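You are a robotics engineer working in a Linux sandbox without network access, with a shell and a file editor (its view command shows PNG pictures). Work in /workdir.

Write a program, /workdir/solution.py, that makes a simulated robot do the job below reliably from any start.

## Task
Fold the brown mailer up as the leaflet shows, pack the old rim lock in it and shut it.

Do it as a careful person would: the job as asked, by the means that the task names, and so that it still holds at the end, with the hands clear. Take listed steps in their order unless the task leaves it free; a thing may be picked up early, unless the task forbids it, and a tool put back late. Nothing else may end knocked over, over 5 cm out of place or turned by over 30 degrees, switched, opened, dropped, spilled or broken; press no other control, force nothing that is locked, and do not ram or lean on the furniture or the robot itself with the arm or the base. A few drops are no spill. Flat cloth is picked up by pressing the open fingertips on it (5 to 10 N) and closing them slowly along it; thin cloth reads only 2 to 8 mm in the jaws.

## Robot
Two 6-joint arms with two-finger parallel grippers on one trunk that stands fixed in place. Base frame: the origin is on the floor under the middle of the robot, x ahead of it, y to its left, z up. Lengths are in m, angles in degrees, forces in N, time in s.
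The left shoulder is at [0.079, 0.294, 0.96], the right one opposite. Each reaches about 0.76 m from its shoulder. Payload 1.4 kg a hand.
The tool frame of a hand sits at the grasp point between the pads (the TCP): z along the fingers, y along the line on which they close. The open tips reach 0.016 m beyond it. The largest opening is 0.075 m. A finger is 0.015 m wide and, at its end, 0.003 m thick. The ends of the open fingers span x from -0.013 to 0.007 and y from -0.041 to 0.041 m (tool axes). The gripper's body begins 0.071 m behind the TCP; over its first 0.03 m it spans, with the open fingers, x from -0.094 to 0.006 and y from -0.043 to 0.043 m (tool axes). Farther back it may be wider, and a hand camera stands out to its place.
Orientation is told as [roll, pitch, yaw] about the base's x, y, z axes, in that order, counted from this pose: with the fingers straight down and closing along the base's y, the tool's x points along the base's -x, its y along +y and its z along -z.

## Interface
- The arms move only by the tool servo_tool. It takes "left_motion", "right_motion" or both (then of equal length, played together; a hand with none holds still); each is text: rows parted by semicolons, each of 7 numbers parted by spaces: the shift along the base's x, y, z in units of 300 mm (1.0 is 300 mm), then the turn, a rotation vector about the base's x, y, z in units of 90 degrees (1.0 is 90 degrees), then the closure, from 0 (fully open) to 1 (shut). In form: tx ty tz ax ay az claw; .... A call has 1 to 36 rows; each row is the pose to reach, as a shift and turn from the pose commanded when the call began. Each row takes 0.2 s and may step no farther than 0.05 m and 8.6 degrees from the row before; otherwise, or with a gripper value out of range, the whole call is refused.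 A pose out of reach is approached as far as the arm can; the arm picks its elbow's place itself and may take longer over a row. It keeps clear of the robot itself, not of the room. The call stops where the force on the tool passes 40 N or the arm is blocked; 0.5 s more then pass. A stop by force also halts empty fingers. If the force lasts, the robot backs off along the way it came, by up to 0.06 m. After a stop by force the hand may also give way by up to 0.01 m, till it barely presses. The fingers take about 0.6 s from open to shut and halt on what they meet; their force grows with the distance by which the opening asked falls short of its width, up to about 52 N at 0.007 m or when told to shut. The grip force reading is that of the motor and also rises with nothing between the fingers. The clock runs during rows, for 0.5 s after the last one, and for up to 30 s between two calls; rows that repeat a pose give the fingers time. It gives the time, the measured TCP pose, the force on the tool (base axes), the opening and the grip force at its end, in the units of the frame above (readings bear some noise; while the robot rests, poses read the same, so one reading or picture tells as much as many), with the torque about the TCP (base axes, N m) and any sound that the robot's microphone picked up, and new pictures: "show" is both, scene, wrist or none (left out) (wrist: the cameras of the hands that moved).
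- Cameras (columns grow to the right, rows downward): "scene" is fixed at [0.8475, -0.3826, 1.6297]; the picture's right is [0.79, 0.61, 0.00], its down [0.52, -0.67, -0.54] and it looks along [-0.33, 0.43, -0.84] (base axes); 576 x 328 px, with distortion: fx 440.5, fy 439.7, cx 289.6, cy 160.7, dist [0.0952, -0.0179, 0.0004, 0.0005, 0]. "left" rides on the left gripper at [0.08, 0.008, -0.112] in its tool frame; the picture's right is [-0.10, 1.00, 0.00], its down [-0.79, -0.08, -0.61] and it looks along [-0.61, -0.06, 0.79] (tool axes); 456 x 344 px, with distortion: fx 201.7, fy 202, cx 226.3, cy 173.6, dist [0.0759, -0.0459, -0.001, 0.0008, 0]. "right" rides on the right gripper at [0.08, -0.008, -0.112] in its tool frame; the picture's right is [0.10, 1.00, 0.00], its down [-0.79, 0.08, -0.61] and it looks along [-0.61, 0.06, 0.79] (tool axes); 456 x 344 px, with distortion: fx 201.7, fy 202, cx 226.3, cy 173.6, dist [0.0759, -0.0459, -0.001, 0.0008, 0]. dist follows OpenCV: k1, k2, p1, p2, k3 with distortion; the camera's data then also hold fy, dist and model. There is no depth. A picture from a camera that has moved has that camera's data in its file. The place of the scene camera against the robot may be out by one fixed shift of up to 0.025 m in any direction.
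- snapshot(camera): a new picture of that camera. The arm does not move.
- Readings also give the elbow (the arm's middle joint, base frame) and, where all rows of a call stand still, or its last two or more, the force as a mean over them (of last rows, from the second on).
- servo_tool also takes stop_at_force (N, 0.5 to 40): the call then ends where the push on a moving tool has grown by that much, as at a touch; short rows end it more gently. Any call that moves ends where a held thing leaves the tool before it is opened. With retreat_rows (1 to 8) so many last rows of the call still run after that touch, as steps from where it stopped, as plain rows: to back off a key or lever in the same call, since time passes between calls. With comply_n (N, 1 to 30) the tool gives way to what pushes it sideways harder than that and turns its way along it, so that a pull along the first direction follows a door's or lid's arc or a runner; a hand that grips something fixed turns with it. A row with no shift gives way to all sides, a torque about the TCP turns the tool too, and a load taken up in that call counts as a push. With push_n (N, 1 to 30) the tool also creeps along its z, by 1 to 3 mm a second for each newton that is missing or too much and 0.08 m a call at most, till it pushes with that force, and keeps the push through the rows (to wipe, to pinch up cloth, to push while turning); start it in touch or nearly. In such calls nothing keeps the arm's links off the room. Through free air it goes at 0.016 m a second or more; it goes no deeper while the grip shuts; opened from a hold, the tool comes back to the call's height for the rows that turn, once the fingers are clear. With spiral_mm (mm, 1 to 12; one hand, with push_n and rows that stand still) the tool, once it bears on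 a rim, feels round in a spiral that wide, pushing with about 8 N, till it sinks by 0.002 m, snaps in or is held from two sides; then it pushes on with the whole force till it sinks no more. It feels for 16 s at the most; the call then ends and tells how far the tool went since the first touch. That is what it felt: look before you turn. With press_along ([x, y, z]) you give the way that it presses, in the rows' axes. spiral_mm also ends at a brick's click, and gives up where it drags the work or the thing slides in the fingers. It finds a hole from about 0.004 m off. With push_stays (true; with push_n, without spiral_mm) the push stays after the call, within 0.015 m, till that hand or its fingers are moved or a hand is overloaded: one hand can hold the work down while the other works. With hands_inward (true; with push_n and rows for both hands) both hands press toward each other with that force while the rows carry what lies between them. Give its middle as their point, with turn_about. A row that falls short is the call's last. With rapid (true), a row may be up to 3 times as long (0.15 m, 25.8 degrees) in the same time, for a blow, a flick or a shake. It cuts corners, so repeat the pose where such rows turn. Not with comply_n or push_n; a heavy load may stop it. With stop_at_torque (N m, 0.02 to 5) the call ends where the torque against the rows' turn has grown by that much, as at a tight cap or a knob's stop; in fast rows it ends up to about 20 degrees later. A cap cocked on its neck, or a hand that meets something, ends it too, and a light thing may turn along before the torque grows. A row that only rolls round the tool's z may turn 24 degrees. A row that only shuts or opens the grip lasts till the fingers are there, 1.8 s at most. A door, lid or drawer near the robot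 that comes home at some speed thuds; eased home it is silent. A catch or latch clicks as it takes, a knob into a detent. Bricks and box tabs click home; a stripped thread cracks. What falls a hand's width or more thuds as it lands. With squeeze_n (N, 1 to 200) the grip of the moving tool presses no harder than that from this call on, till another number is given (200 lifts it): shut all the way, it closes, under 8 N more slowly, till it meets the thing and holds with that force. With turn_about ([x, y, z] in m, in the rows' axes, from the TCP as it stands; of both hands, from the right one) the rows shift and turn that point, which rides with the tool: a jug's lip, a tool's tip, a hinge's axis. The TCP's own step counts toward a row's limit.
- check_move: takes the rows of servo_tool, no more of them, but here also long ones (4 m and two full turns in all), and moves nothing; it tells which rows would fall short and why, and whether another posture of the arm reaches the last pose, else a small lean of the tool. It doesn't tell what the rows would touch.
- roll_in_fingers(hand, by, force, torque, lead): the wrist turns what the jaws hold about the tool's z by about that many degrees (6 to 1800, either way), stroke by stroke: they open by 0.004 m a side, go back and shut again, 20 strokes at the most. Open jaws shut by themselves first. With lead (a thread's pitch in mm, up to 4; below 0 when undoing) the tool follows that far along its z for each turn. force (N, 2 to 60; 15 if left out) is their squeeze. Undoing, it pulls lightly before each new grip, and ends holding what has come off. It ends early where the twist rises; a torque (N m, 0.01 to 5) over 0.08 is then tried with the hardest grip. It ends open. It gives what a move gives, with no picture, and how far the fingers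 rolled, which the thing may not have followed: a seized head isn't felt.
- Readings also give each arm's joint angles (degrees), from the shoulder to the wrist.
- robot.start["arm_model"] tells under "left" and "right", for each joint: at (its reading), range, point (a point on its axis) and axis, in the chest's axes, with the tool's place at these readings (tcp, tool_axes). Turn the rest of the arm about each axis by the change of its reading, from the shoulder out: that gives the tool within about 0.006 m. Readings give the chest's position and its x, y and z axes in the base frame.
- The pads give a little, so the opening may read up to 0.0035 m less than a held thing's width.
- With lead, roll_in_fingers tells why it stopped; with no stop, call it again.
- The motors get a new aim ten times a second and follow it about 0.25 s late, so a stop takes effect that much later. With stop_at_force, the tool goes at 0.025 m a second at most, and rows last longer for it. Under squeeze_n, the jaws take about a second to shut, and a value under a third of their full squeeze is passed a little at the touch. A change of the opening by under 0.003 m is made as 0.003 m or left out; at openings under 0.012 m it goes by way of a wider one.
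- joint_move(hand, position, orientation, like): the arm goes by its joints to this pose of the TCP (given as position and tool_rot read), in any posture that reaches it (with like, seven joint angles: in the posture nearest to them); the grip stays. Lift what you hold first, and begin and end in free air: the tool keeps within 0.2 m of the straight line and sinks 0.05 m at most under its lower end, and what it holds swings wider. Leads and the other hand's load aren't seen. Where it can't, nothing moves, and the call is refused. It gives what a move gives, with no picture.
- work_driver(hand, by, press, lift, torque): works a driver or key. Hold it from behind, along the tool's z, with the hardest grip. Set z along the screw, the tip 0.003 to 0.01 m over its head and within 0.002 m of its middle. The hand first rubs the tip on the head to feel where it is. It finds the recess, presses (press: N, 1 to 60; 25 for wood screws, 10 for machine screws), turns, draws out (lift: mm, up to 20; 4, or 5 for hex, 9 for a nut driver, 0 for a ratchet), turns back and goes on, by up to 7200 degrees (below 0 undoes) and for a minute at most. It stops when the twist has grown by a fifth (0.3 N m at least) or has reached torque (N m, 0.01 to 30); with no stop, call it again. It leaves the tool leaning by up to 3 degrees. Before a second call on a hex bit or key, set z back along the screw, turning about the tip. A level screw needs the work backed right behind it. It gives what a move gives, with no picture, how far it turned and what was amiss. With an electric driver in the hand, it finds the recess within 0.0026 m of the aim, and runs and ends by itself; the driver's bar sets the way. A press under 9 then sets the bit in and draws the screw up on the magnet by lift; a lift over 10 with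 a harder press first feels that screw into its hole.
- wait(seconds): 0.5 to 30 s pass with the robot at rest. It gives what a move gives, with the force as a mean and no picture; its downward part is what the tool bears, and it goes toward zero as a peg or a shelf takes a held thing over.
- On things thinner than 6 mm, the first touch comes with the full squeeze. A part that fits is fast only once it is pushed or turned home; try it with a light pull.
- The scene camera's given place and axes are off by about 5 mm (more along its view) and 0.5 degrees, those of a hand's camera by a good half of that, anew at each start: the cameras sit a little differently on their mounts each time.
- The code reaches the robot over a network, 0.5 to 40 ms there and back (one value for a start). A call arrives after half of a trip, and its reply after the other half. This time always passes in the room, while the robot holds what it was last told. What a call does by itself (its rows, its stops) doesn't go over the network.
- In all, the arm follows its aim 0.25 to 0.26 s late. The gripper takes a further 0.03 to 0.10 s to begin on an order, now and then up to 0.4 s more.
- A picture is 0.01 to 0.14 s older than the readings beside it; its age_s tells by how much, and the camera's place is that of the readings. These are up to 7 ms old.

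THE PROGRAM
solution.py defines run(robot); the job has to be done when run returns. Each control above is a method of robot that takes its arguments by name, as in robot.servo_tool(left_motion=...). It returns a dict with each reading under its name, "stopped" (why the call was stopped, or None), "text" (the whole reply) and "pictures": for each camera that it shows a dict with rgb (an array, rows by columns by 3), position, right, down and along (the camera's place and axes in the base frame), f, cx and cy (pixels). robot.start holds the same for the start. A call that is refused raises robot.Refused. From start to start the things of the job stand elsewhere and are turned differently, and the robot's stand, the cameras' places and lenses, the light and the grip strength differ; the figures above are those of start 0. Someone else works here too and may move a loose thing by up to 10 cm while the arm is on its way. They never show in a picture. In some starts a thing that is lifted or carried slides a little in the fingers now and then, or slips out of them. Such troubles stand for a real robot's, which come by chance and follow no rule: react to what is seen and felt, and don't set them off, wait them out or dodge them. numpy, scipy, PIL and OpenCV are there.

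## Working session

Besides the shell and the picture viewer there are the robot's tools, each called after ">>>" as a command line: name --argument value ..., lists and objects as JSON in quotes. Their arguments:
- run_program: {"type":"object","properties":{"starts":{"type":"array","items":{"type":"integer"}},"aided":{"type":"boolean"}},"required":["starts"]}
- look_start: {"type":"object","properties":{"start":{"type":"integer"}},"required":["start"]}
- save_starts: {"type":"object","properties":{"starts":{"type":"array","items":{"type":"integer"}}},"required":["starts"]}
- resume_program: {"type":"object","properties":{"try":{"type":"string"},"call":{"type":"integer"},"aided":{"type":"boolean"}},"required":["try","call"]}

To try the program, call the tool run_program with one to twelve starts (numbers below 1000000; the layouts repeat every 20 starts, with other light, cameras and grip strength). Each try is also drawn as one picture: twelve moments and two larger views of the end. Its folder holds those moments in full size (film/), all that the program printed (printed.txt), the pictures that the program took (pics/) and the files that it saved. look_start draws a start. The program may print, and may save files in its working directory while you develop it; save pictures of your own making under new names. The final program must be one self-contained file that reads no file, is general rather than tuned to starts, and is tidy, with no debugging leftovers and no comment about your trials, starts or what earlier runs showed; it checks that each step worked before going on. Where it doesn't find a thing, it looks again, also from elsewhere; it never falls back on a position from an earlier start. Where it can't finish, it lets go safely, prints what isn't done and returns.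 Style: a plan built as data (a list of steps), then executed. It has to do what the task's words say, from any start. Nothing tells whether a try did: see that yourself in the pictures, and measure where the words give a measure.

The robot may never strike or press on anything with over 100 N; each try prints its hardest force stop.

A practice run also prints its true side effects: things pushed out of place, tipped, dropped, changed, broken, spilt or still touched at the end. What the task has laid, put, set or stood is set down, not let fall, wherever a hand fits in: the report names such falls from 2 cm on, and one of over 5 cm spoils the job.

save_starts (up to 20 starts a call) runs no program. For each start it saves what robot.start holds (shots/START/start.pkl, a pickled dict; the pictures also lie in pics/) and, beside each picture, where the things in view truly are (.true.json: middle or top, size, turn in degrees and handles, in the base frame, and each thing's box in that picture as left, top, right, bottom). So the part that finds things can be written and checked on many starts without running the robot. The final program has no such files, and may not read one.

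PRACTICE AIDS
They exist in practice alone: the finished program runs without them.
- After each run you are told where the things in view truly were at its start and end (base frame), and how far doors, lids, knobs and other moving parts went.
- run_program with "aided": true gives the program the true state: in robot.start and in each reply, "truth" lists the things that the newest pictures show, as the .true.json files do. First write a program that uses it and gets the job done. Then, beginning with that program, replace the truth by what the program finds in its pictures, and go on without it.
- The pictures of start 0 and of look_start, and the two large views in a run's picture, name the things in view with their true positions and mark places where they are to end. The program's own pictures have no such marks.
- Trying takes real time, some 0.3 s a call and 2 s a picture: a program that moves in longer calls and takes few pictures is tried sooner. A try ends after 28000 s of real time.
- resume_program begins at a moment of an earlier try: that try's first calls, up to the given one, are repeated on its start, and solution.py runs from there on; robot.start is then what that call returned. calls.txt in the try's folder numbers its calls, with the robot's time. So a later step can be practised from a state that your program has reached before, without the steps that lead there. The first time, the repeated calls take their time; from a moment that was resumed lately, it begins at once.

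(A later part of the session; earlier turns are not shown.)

>>> run_program --starts '[304,305,309,316,318,303]'

```text
start 304: the program ran to its end; ended at 1037 s after 666 calls; force stops 0; side effects: none; picture: runs/104_start304/film.png
truly, at the start (base frame, m): brown mailer middle [0.292, 0.089, 0.741], turned -10.0 degrees; old rim lock middle [0.548, -0.125, 0.75], turned 168.0 degrees; brown mailer inside top [0.292, 0.093, 0.743], turned -10.0 degrees; brown mailer back wall middle [0.304, 0.162, 0.741], turned to -0.0 degrees (shut 90.0, open 0.0); brown mailer lid middle [0.316, 0.232, 0.741], turned to -0.0 degrees (shut 90.0, open 0.0); brown mailer right lid wing middle [0.409, 0.217, 0.741], turned to 0.0 degrees (shut 90.0, open 0.0); brown mailer right back ear middle [0.408, 0.142, 0.741], turned to 0.0 degrees (shut 90.0, open 0.0); brown mailer tuck flap middle [0.328, 0.3, 0.741], turned to -0.0 degrees (shut 90.0, open 0.0); brown mailer right outer wall middle [0.402, 0.07, 0.741], turned to -0.0 degrees (shut 90.0, open 0.0); brown mailer left lid wing middle [0.224, 0.249, 0.741], turned to 0.0 degrees (shut 90.0, open 0.0); brown mailer right wall top middle [0.429, 0.065, 0.741], turned to 0.0 degrees (shut 90.0, open 0.0); brown mailer left back ear middle [0.199, 0.178, 0.741], turned to 0.0 degrees (shut 90.0, open 0.0); brown mailer right inner wall middle [0.455, 0.061, 0.741], turned to 0.0 degrees (shut 90.0, open 0.0); brown mailer front wall middle [0.279, 0.017, 0.741], turned to 0.0 degrees (shut 90.0, open 0.0); brown mailer left outer wall middle [0.181, 0.108, 0.741], turned to -0.0 degrees (shut 90.0, open 0.0); brown mailer right front ear middle [0.384, 0.0, 0.741], turned to -0.0 degrees (shut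 90.0, open 0.0)
truly, at the end (base frame, m): brown mailer middle [0.441, 0.14, 0.741], turned 59.0 degrees; brown mailer inside top [0.437, 0.142, 0.743], turned 59.0 degrees; brown mailer right wall top middle [0.485, 0.213, 0.789], turned to 91.2 degrees (shut 90.0, open 0.0); brown mailer right lid wing middle [0.48, 0.207, 0.77], turned to 88.6 degrees (shut 90.0, open 0.0); brown mailer right outer wall middle [0.486, 0.216, 0.766], turned to 89.4 degrees (shut 90.0, open 0.0); brown mailer right inner wall middle [0.483, 0.21, 0.766], turned to 88.0 degrees (shut 90.0, open 0.0); brown mailer lid middle [0.44, 0.14, 0.787], turned to 91.4 degrees (shut 90.0, open 0.0); brown mailer back wall middle [0.399, 0.165, 0.766], turned to 91.4 degrees (shut 90.0, open 0.0); mailer leaflet middle [0.592, 0.34, 0.873], turned -51.0 degrees; brown mailer tuck flap middle [0.481, 0.116, 0.764], turned to 88.1 degrees (shut 90.0, open 0.0); brown mailer front wall middle [0.483, 0.114, 0.765], turned to 89.1 degrees (shut 90.0, open 0.0); brown mailer left wall top middle [0.397, 0.067, 0.79], turned to 88.8 degrees (shut 90.0, open 0.0); brown mailer left inner wall middle [0.399, 0.07, 0.766], turned to 90.3 degrees (shut 90.0, open 0.0); brown mailer left outer wall middle [0.395, 0.064, 0.766], turned to 89.4 degrees (shut 90.0, open 0.0)
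truly, parts that move: brown mailer back wall turns from 90 (shut) to 0 (open) degrees: -0 at the start, -0 to 160 on the way, 91.4 at the end; brown mailer lid turns from 90 (shut) to 0 (open) degrees: -0 at the start, -40.8 to 91.4 on the way, 91.4 at the end; brown mailer right lid wing turns from 90 (shut) to 0 (open) degrees: 0 at the start, -2.9 to 144.4 on the way, 88.6 at the end; brown mailer right back ear turns from 90 (shut) to 0 (open) degrees: 0 at the start, -76.5 to 148.8 on the way, 89.4 at the end; brown mailer tuck flap turns from 90 (shut) to 0 (open) degrees: -0 at the start, -0 to 119.4 on the way, 88.1 at the end; brown mailer right outer wall turns from 90 (shut) to 0 (open) degrees: -0 at the start, -0 to 90.4 on the way, 89.4 at the end; brown mailer left lid wing turns from 90 (shut) to 0 (open) degrees: 0 at the start, -0.1 to 151 on the way, 88.7 at the end; brown mailer right wall top turns from 90 (shut) to 0 (open) degrees: 0 at the start, 0 to 91.4 on the way, 91.2 at the end
The lock is packed and the mailer is shut.

start 305: the program ran to its end; ended at 1030 s after 641 calls; force stops 0; side effects: none; picture: runs/104_start305/film.png
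truly, at the start (base frame, m): brown mailer middle [0.281, 0.072, 0.741], turned -9.0 degrees; old rim lock middle [0.527, -0.156, 0.75], turned -155.0 degrees; brown mailer inside top [0.281, 0.076, 0.743], turned -9.0 degrees; brown mailer back wall middle [0.292, 0.145, 0.741], turned to -0.0 degrees (shut 90.0, open 0.0); brown mailer lid middle [0.303, 0.216, 0.741], turned to -0.0 degrees (shut 90.0, open 0.0); brown mailer right back ear middle [0.397, 0.127, 0.741], turned to 0.0 degrees (shut 90.0, open 0.0); brown mailer right lid wing middle [0.396, 0.203, 0.741], turned to 0.0 degrees (shut 90.0, open 0.0); brown mailer left back ear middle [0.187, 0.159, 0.741], turned to 0.0 degrees (shut 90.0, open 0.0); brown mailer right outer wall middle [0.392, 0.055, 0.741], turned to -0.0 degrees (shut 90.0, open 0.0); brown mailer left lid wing middle [0.21, 0.231, 0.741], turned to 0.0 degrees (shut 90.0, open 0.0); brown mailer left outer wall middle [0.17, 0.089, 0.741], turned to -0.0 degrees (shut 90.0, open 0.0); brown mailer tuck flap middle [0.313, 0.283, 0.741], turned to -0.0 degrees (shut 90.0, open 0.0); brown mailer front wall middle [0.27, 0.0, 0.741], turned to 0.0 degrees (shut 90.0, open 0.0); brown mailer right wall top middle [0.419, 0.051, 0.741], turned to 0.0 degrees (shut 90.0, open 0.0); brown mailer left wall top middle [0.143, 0.093, 0.741], turned to -0.0 degrees (shut 90.0, open 0.0); brown mailer right inner wall middle [0.445, 0.047, 0.741], turned to 0.0 degrees (shut 90.0, open 0.0)
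truly, at the end (base frame, m): brown mailer inside top [0.362, 0.007, 0.743], turned -47.0 degrees; brown mailer left wall top middle [0.301, 0.066, 0.789], turned to 94.0 degrees (shut 90.0, open 0.0); brown mailer lid middle [0.359, 0.004, 0.787], turned to 91.5 degrees (shut 90.0, open 0.0); brown mailer back wall middle [0.394, 0.037, 0.766], turned to 91.3 degrees (shut 90.0, open 0.0); brown mailer left inner wall middle [0.303, 0.064, 0.766], turned to 85.1 degrees (shut 90.0, open 0.0); brown mailer left outer wall middle [0.298, 0.069, 0.766], turned to 89.4 degrees (shut 90.0, open 0.0); brown mailer right wall top middle [0.417, -0.058, 0.789], turned to 92.9 degrees (shut 90.0, open 0.0); brown mailer front wall middle [0.322, -0.03, 0.765], turned to 89.2 degrees (shut 90.0, open 0.0); brown mailer right lid wing middle [0.412, -0.052, 0.77], turned to 88.6 degrees (shut 90.0, open 0.0); brown mailer right inner wall middle [0.414, -0.056, 0.766], turned to 86.2 degrees (shut 90.0, open 0.0); brown mailer right outer wall middle [0.419, -0.061, 0.766], turned to 89.4 degrees (shut 90.0, open 0.0); mailer leaflet middle [0.611, 0.327, 0.873], turned -45.0 degrees
truly, parts that move: brown mailer back wall turns from 90 (shut) to 0 (open) degrees: -0 at the start, -0 to 160.2 on the way, 91.3 at the end; brown mailer lid turns from 90 (shut) to 0 (open) degrees: -0 at the start, -38.2 to 91.5 on the way, 91.5 at the end; brown mailer right back ear turns from 90 (shut) to 0 (open) degrees: 0 at the start, -76.9 to 147.2 on the way, 89.4 at the end; brown mailer right lid wing turns from 90 (shut) to 0 (open) degrees: 0 at the start, -0.2 to 145.3 on the way, 88.6 at the end; brown mailer left back ear turns from 90 (shut) to 0 (open) degrees: 0 at the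 start, -76.9 to 159.4 on the way, 89.4 at the end; brown mailer right outer wall turns from 90 (shut) to 0 (open) degrees: -0 at the start, -0 to 90.5 on the way, 89.4 at the end; brown mailer left lid wing turns from 90 (shut) to 0 (open) degrees: 0 at the start, 0 to 158.7 on the way, 93.9 at the end; brown mailer left outer wall turns from 90 (shut) to 0 (open) degrees: -0 at the start, -0.1 to 90.1 on the way, 89.4 at the end
The lock is packed and the mailer is shut.

start 309: the program ran to its end; ended at 803 s after 518 calls; force stops 0; side effects: none; picture: runs/104_start309/film.png
truly, at the start (base frame, m): brown mailer middle [0.371, 0.319, 0.741], turned 46.0 degrees; old rim lock middle [0.599, 0.306, 0.75], turned 164.0 degrees; brown mailer inside top [0.368, 0.322, 0.743], turned 46.0 degrees; brown mailer back wall middle [0.318, 0.37, 0.741], turned to -0.0 degrees (shut 90.0, open 0.0); brown mailer left back ear middle [0.245, 0.294, 0.741], turned to 0.0 degrees (shut 90.0, open 0.0); brown mailer left lid wing middle [0.2, 0.354, 0.741], turned to 0.0 degrees (shut 90.0, open 0.0); brown mailer lid middle [0.267, 0.421, 0.741], turned to -0.0 degrees (shut 90.0, open 0.0); brown mailer left outer wall middle [0.292, 0.239, 0.741], turned to -0.0 degrees (shut 90.0, open 0.0); brown mailer left wall top middle [0.273, 0.219, 0.741], turned to -0.0 degrees (shut 90.0, open 0.0); brown mailer left inner wall middle [0.254, 0.2, 0.741], turned to 0.0 degrees (shut 90.0, open 0.0); brown mailer left front ear middle [0.348, 0.193, 0.741], turned to -0.0 degrees (shut 90.0, open 0.0); brown mailer front wall middle [0.423, 0.268, 0.741], turned to 0.0 degrees (shut 90.0, open 0.0); brown mailer tuck flap middle [0.218, 0.468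, 0.741], turned to -0.0 degrees (shut 90.0, open 0.0); brown mailer right back ear middle [0.393, 0.445, 0.741], turned to 0.0 degrees (shut 90.0, open 0.0); brown mailer right lid wing middle [0.332, 0.489, 0.741], turned to 0.0 degrees (shut 90.0, open 0.0); brown mailer right outer wall middle [0.449, 0.399, 0.741], turned to -0.0 degrees (shut 90.0, open 0.0)
truly, at the end (base frame, m): brown mailer middle [0.389, 0.252, 0.788], turned -92.0 degrees; old rim lock middle [0.599, 0.306, 0.75], turned 164.0 degrees; brown mailer inside top [0.392, 0.252, 0.784], turned -92.0 degrees; brown mailer right front ear middle [0.398, 0.166, 0.822], turned to 86.4 degrees (shut 90.0, open 0.0); brown mailer front wall middle [0.395, 0.252, 0.843], turned to 89.0 degrees (shut 90.0, open 0.0); brown mailer right wall top middle [0.423, 0.131, 0.801], turned to 17.1 degrees (shut 90.0, open 0.0); brown mailer left outer wall middle [0.415, 0.34, 0.796], turned to 89.4 degrees (shut 90.0, open 0.0); brown mailer right inner wall middle [0.447, 0.122, 0.81], turned to 4.9 degrees (shut 90.0, open 0.0); brown mailer left inner wall middle [0.415, 0.333, 0.796], turned to 85.6 degrees (shut 90.0, open 0.0); brown mailer right outer wall middle [0.403, 0.148, 0.794], turned to 51.2 degrees (shut 90.0, open 0.0); brown mailer left wall top middle [0.438, 0.336, 0.804], turned to 93.5 degrees (shut 90.0, open 0.0); brown mailer right back ear middle [0.417, 0.165, 0.768], turned to 85.8 degrees (shut 90.0, open 0.0); brown mailer right lid wing middle [0.497, 0.154, 0.759], turned to -0.2 degrees (shut 90.0, open 0.0); brown mailer back wall middle [0.429, 0.251, 0.749], turned to 89.2 degrees (shut 90.0, open 0.0); brown mailer left lid wing middle [0.504, 0.342, 0.759], turned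 to -1.4 degrees (shut 90.0, open 0.0); brown mailer lid middle [0.499, 0.248, 0.759], turned to -16.0 degrees (shut 90.0, open 0.0)
truly, parts that move: brown mailer back wall turns from 90 (shut) to 0 (open) degrees: -0 at the start, -0 to 160.8 on the way, 89.2 at the end; brown mailer left back ear turns from 90 (shut) to 0 (open) degrees: 0 at the start, -78.9 to 153.8 on the way, 89.4 at the end; brown mailer left lid wing turns from 90 (shut) to 0 (open) degrees: 0 at the start, -1.5 to 0.1 on the way, -1.4 at the end; brown mailer lid turns from 90 (shut) to 0 (open) degrees: -0 at the start, -34.8 to 3.3 on the way, -16 at the end; brown mailer left outer wall turns from 90 (shut) to 0 (open) degrees: -0 at the start, -0 to 90.1 on the way, 89.4 at the end; brown mailer left wall top turns from 90 (shut) to 0 (open) degrees: -0 at the start, -0.3 to 93.6 on the way, 93.5 at the end; brown mailer left inner wall turns from 90 (shut) to 0 (open) degrees: 0 at the start, -0.5 to 111.9 on the way, 85.6 at the end; brown mailer left front ear turns from 90 (shut) to 0 (open) degrees: -0 at the start, -0 to 156.7 on the way, 89.4 at the end
roll the right side wall over: the side wall is not between the fingers
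roll the right side wall over: the side wall is not between the fingers
roll the right side wall over: the mailer is not where it was
roll the right side wall over: the mailer is not where it was
roll the right side wall over: the mailer is not where it was
Not done: roll the right side wall over, pack the lock, fold the left wing in, fold the right wing in, fold the tuck flap, shut the lid, press the lid home

start 316: the program ran to its end; ended at 760 s after 493 calls; force stops 0; side effects: none; picture: runs/104_start316/film.png
truly, at the start (base frame, m): brown mailer middle [0.291, 0.155, 0.741], turned -48.0 degrees; old rim lock middle [0.563, 0.015, 0.75], turned 61.0 degrees; brown mailer inside top [0.294, 0.157, 0.743], turned -48.0 degrees; brown mailer back wall middle [0.346, 0.204, 0.741], turned to -0.0 degrees (shut 90.0, open 0.0); brown mailer left back ear middle [0.275, 0.282, 0.741], turned to 0.0 degrees (shut 90.0, open 0.0); brown mailer left lid wing middle [0.338, 0.322, 0.741], turned to 0.0 degrees (shut 90.0, open 0.0); brown mailer lid middle [0.4, 0.251, 0.741], turned to -0.0 degrees (shut 90.0, open 0.0); brown mailer left outer wall middle [0.217, 0.239, 0.741], turned to -0.0 degrees (shut 90.0, open 0.0); brown mailer left wall top middle [0.198, 0.259, 0.741], turned to -0.0 degrees (shut 90.0, open 0.0); brown mailer left inner wall middle [0.181, 0.279, 0.741], turned to 0.0 degrees (shut 90.0, open 0.0); brown mailer tuck flap middle [0.451, 0.297, 0.741], turned to -0.0 degrees (shut 90.0, open 0.0); brown mailer front wall middle [0.237, 0.106, 0.741], turned to 0.0 degrees (shut 90.0, open 0.0); brown mailer left front ear middle [0.167, 0.186, 0.741], turned to -0.0 degrees (shut 90.0, open 0.0); brown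 mailer right back ear middle [0.416, 0.123, 0.741], turned to 0.0 degrees (shut 90.0, open 0.0); brown mailer right lid wing middle [0.463, 0.182, 0.741], turned to 0.0 degrees (shut 90.0, open 0.0); brown mailer right outer wall middle [0.366, 0.071, 0.741], turned to -0.0 degrees (shut 90.0, open 0.0)
truly, at the end (base frame, m): brown mailer middle [0.32, 0.089, 0.743], turned -19.0 degrees; old rim lock middle [0.563, 0.015, 0.75], turned 61.0 degrees; brown mailer inside top [0.321, 0.092, 0.744], turned -19.0 degrees; brown mailer left back ear middle [0.243, 0.191, 0.743], turned to 0.0 degrees (shut 90.0, open 0.0); brown mailer left lid wing middle [0.278, 0.257, 0.746], turned to 0.1 degrees (shut 90.0, open 0.0); brown mailer back wall middle [0.344, 0.158, 0.743], turned to 5.2 degrees (shut 90.0, open 0.0); brown mailer lid middle [0.367, 0.226, 0.746], turned to -1.9 degrees (shut 90.0, open 0.0); brown mailer left front ear middle [0.2, 0.065, 0.764], turned to 0.0 degrees (shut 90.0, open 0.0); brown mailer left outer wall middle [0.213, 0.125, 0.743], turned to 0.4 degrees (shut 90.0, open 0.0); brown mailer left wall top middle [0.188, 0.134, 0.743], turned to -0.4 degrees (shut 90.0, open 0.0); brown mailer front wall middle [0.3, 0.031, 0.765], turned to 58.2 degrees (shut 90.0, open 0.0); brown mailer left inner wall middle [0.162, 0.142, 0.743], turned to -0.5 degrees (shut 90.0, open 0.0); brown mailer tuck flap middle [0.389, 0.291, 0.748], turned to 0.2 degrees (shut 90.0, open 0.0); brown mailer right lid wing middle [0.456, 0.197, 0.746], turned to 0.1 degrees (shut 90.0, open 0.0); brown mailer right back ear middle [0.444, 0.123, 0.743], turned to 0.1 degrees (shut 90.0, open 0.0); brown mailer right front ear middle [0.401, -0.003, 0.764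], turned to 0.0 degrees (shut 90.0, open 0.0)
truly, parts that move: brown mailer back wall turns from 90 (shut) to 0 (open) degrees: -0 at the start, -0 to 36.9 on the way, 5.2 at the end; brown mailer left back ear turns from 90 (shut) to 0 (open) degrees: 0 at the start, 0 to 0.1 on the way, 0 at the end; brown mailer left lid wing turns from 90 (shut) to 0 (open) degrees: 0 at the start, 0 to 0.1 on the way, 0.1 at the end; brown mailer lid turns from 90 (shut) to 0 (open) degrees: -0 at the start, -2.1 to 0.6 on the way, -1.9 at the end; brown mailer left outer wall turns from 90 (shut) to 0 (open) degrees: -0 at the start, -0 to 1.7 on the way, 0.4 at the end; brown mailer left wall top turns from 90 (shut) to 0 (open) degrees: -0 at the start, -1 to -0 on the way, -0.4 at the end; brown mailer left inner wall turns from 90 (shut) to 0 (open) degrees: 0 at the start, -1.1 to 0 on the way, -0.5 at the end; brown mailer tuck flap turns from 90 (shut) to 0 (open) degrees: -0 at the start, -0 to 0.2 on the way, 0.2 at the end
Not done: raise the back wall, fold the left back ear in, fold the right back ear in, fold the left front ear in, fold the right front ear in, roll the left side wall over, roll the right side wall over, pack the lock, fold the left wing in, fold the right wing in, fold the tuck flap, shut the lid, press the lid home

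start 318: the program ran to its end; ended at 1120 s after 743 calls; force stops 0; side effects: none; picture: runs/104_start318/film.png
truly, at the start (base frame, m): brown mailer middle [0.322, 0.023, 0.741], turned -73.0 degrees; old rim lock middle [0.569, -0.189, 0.75], turned -48.0 degrees; brown mailer inside top [0.326, 0.024, 0.743], turned -73.0 degrees; brown mailer left front ear middle [0.221, 0.103, 0.741], turned to -0.0 degrees (shut 90.0, open 0.0); brown mailer left outer wall middle [0.288, 0.13, 0.741], turned to -0.0 degrees (shut 90.0, open 0.0); brown mailer front wall middle [0.252, 0.001, 0.741], turned to 0.0 degrees (shut 90.0, open 0.0); brown mailer left wall top middle [0.28, 0.156, 0.741], turned to -0.0 degrees (shut 90.0, open 0.0); brown mailer left inner wall middle [0.272, 0.182, 0.741], turned to 0.0 degrees (shut 90.0, open 0.0); brown mailer left back ear middle [0.359, 0.146, 0.741], turned to 0.0 degrees (shut 90.0, open 0.0); brown mailer back wall middle [0.392, 0.045, 0.741], turned to -0.0 degrees (shut 90.0, open 0.0); brown mailer right front ear middle [0.285, -0.1, 0.741], turned to -0.0 degrees (shut 90.0, open 0.0); brown mailer right outer wall middle [0.356, -0.084, 0.741], turned to -0.0 degrees (shut 90.0, open 0.0); brown mailer left lid wing middle [0.433, 0.157, 0.741], turned to 0.0 degrees (shut 90.0, open 0.0); brown mailer lid middle [0.461, 0.067, 0.741], turned to -0.0 degrees (shut 90.0, open 0.0); brown mailer right back ear middle [0.423, -0.056, 0.741], turned to 0.0 degrees (shut 90.0, open 0.0); brown mailer right wall top middle [0.364, -0.11, 0.741], turned to 0.0 degrees (shut 90.0, open 0.0)
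truly, at the end (base frame, m): brown mailer middle [0.342, 0.022, 0.741], turned -118.0 degrees; brown mailer inside top [0.345, 0.02, 0.743], turned -118.0 degrees; brown mailer left wall top middle [0.382, 0.097, 0.789], turned to 94.0 degrees (shut 90.0, open 0.0); brown mailer left lid wing middle [0.378, 0.09, 0.77], turned to 89.0 degrees (shut 90.0, open 0.0); brown mailer left outer wall middle [0.383, 0.1, 0.766], turned to 89.4 degrees (shut 90.0, open 0.0); brown mailer lid middle [0.342, 0.022, 0.787], turned to 91.5 degrees (shut 90.0, open 0.0); brown mailer left inner wall middle [0.38, 0.094, 0.766], turned to 85.1 degrees (shut 90.0, open 0.0); brown mailer front wall middle [0.298, 0.045, 0.765], turned to 89.2 degrees (shut 90.0, open 0.0); brown mailer tuck flap middle [0.3, 0.044, 0.764], turned to 87.9 degrees (shut 90.0, open 0.0); brown mailer right wall top middle [0.302, -0.053, 0.789], turned to 91.0 degrees (shut 90.0, open 0.0); brown mailer back wall middle [0.385, -0.001, 0.766], turned to 91.3 degrees (shut 90.0, open 0.0); brown mailer right outer wall middle [0.301, -0.056, 0.766], turned to 89.4 degrees (shut 90.0, open 0.0); brown mailer right lid wing middle [0.306, -0.047, 0.77], turned to 88.6 degrees (shut 90.0, open 0.0); brown mailer right inner wall middle [0.304, -0.05, 0.766], turned to 88.1 degrees (shut 90.0, open 0.0); mailer leaflet middle [0.577, 0.292, 0.873], turned -42.0 degrees
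truly, parts that move: brown mailer left front ear turns from 90 (shut) to 0 (open) degrees: -0 at the start, -0 to 154.4 on the way, 89.4 at the end; brown mailer left outer wall turns from 90 (shut) to 0 (open) degrees: -0 at the start, -1.3 to 90 on the way, 89.4 at the end; brown mailer front wall turns from 90 (shut) to 0 (open) degrees: 0 at the start, 0 to 115.2 on the way, 89.2 at the end; brown mailer left wall top turns from 90 (shut) to 0 (open) degrees: -0 at the start, -1.1 to 96.9 on the way, 94 at the end; brown mailer left inner wall turns from 90 (shut) to 0 (open) degrees: 0 at the start, -1.1 to 111 on the way, 85.1 at the end; brown mailer left back ear turns from 90 (shut) to 0 (open) degrees: 0 at the start, -77.1 to 144.4 on the way, 89.4 at the end; brown mailer back wall turns from 90 (shut) to 0 (open) degrees: -0 at the start, -0 to 160.2 on the way, 91.3 at the end; brown mailer right front ear turns from 90 (shut) to 0 (open) degrees: -0 at the start, -0 to 156.8 on the way, 89.4 at the end
The lock is packed and the mailer is shut.

start 303: the program ran to its end; ended at 1129 s after 720 calls; force stops 0; side effects: none; picture: runs/104_start303/film.png
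truly, at the start (base frame, m): brown mailer middle [0.392, -0.008, 0.741], turned -16.0 degrees; old rim lock middle [0.588, -0.172, 0.75], turned 35.0 degrees; brown mailer inside top [0.393, -0.004, 0.743], turned -16.0 degrees; brown mailer left back ear middle [0.31, 0.09, 0.741], turned to 0.0 degrees (shut 90.0, open 0.0); brown mailer left wall top middle [0.258, 0.03, 0.741], turned to -0.0 degrees (shut 90.0, open 0.0); brown mailer left inner wall middle [0.232, 0.037, 0.741], turned to 0.0 degrees (shut 90.0, open 0.0); brown mailer left outer wall middle [0.284, 0.023, 0.741], turned to -0.0 degrees (shut 90.0, open 0.0); brown mailer left lid wing middle [0.341, 0.159, 0.741], turned to 0.0 degrees (shut 90.0, open 0.0); brown mailer left front ear middle [0.271, -0.048, 0.741], turned to -0.0 degrees (shut 90.0, open 0.0); brown mailer front wall middle [0.373, -0.078, 0.741], turned to 0.0 degrees (shut 90.0, open 0.0); brown mailer back wall middle [0.412, 0.063, 0.741], turned to -0.0 degrees (shut 90.0, open 0.0); brown mailer lid middle [0.432, 0.132, 0.741], turned to -0.0 degrees (shut 90.0, open 0.0); brown mailer right front ear middle [0.475, -0.106, 0.741], turned to -0.0 degrees (shut 90.0, open 0.0); brown mailer tuck flap middle [0.45, 0.198, 0.741], turned to -0.0 degrees (shut 90.0, open 0.0); brown mailer right outer wall middle [0.501, -0.038, 0.741], turned to -0.0 degrees (shut 90.0, open 0.0); brown mailer right back ear middle [0.514, 0.033, 0.741], turned to 0.0 degrees (shut 90.0, open 0.0)
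truly, at the end (base frame, m): brown mailer middle [0.448, 0.092, 0.741], turned 141.0 degrees; brown mailer inside top [0.446, 0.089, 0.743], turned 141.0 degrees; brown mailer right wall top middle [0.382, 0.146, 0.789], turned to 89.6 degrees (shut 90.0, open 0.0); brown mailer lid middle [0.448, 0.092, 0.787], turned to 91.3 degrees (shut 90.0, open 0.0); brown mailer right lid wing middle [0.388, 0.141, 0.77], turned to 88.6 degrees (shut 90.0, open 0.0); brown mailer right inner wall middle [0.385, 0.144, 0.766], turned to 89.6 degrees (shut 90.0, open 0.0); brown mailer right outer wall middle [0.379, 0.148, 0.766], turned to 89.4 degrees (shut 90.0, open 0.0); brown mailer front wall middle [0.479, 0.131, 0.765], turned to 89.0 degrees (shut 90.0, open 0.0); brown mailer tuck flap middle [0.477, 0.129, 0.764], turned to 88.1 degrees (shut 90.0, open 0.0); brown mailer back wall middle [0.417, 0.054, 0.766], turned to 91.5 degrees (shut 90.0, open 0.0); brown mailer left wall top middle [0.514, 0.039, 0.79], turned to 87.8 degrees (shut 90.0, open 0.0); brown mailer left inner wall middle [0.511, 0.041, 0.766], turned to 91.3 degrees (shut 90.0, open 0.0); brown mailer left outer wall middle [0.517, 0.037, 0.766], turned to 89.4 degrees (shut 90.0, open 0.0); mailer leaflet middle [0.633, 0.319, 0.873], turned -43.0 degrees
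truly, parts that move: brown mailer left back ear turns from 90 (shut) to 0 (open) degrees: 0 at the start, -77.9 to 159.8 on the way, 89.4 at the end; brown mailer left wall top turns from 90 (shut) to 0 (open) degrees: -0 at the start, -4.1 to 89.1 on the way, 87.8 at the end; brown mailer left inner wall turns from 90 (shut) to 0 (open) degrees: 0 at the start, -1.2 to 111.7 on the way, 91.3 at the end; brown mailer left outer wall turns from 90 (shut) to 0 (open) degrees: -0 at the start, -1.3 to 90.1 on the way, 89.4 at the end; brown mailer left lid wing turns from 90 (shut) to 0 (open) degrees: 0 at the start, -1.7 to 145.7 on the way, 88.6 at the end; brown mailer left front ear turns from 90 (shut) to 0 (open) degrees: -0 at the start, -0 to 156.5 on the way, 89.4 at the end; brown mailer front wall turns from 90 (shut) to 0 (open) degrees: 0 at the start, 0 to 108.8 on the way, 89 at the end; brown mailer back wall turns from 90 (shut) to 0 (open) degrees: -0 at the start, -0 to 160.4 on the way, 91.5 at the end
The lock is packed and the mailer is shut.
```

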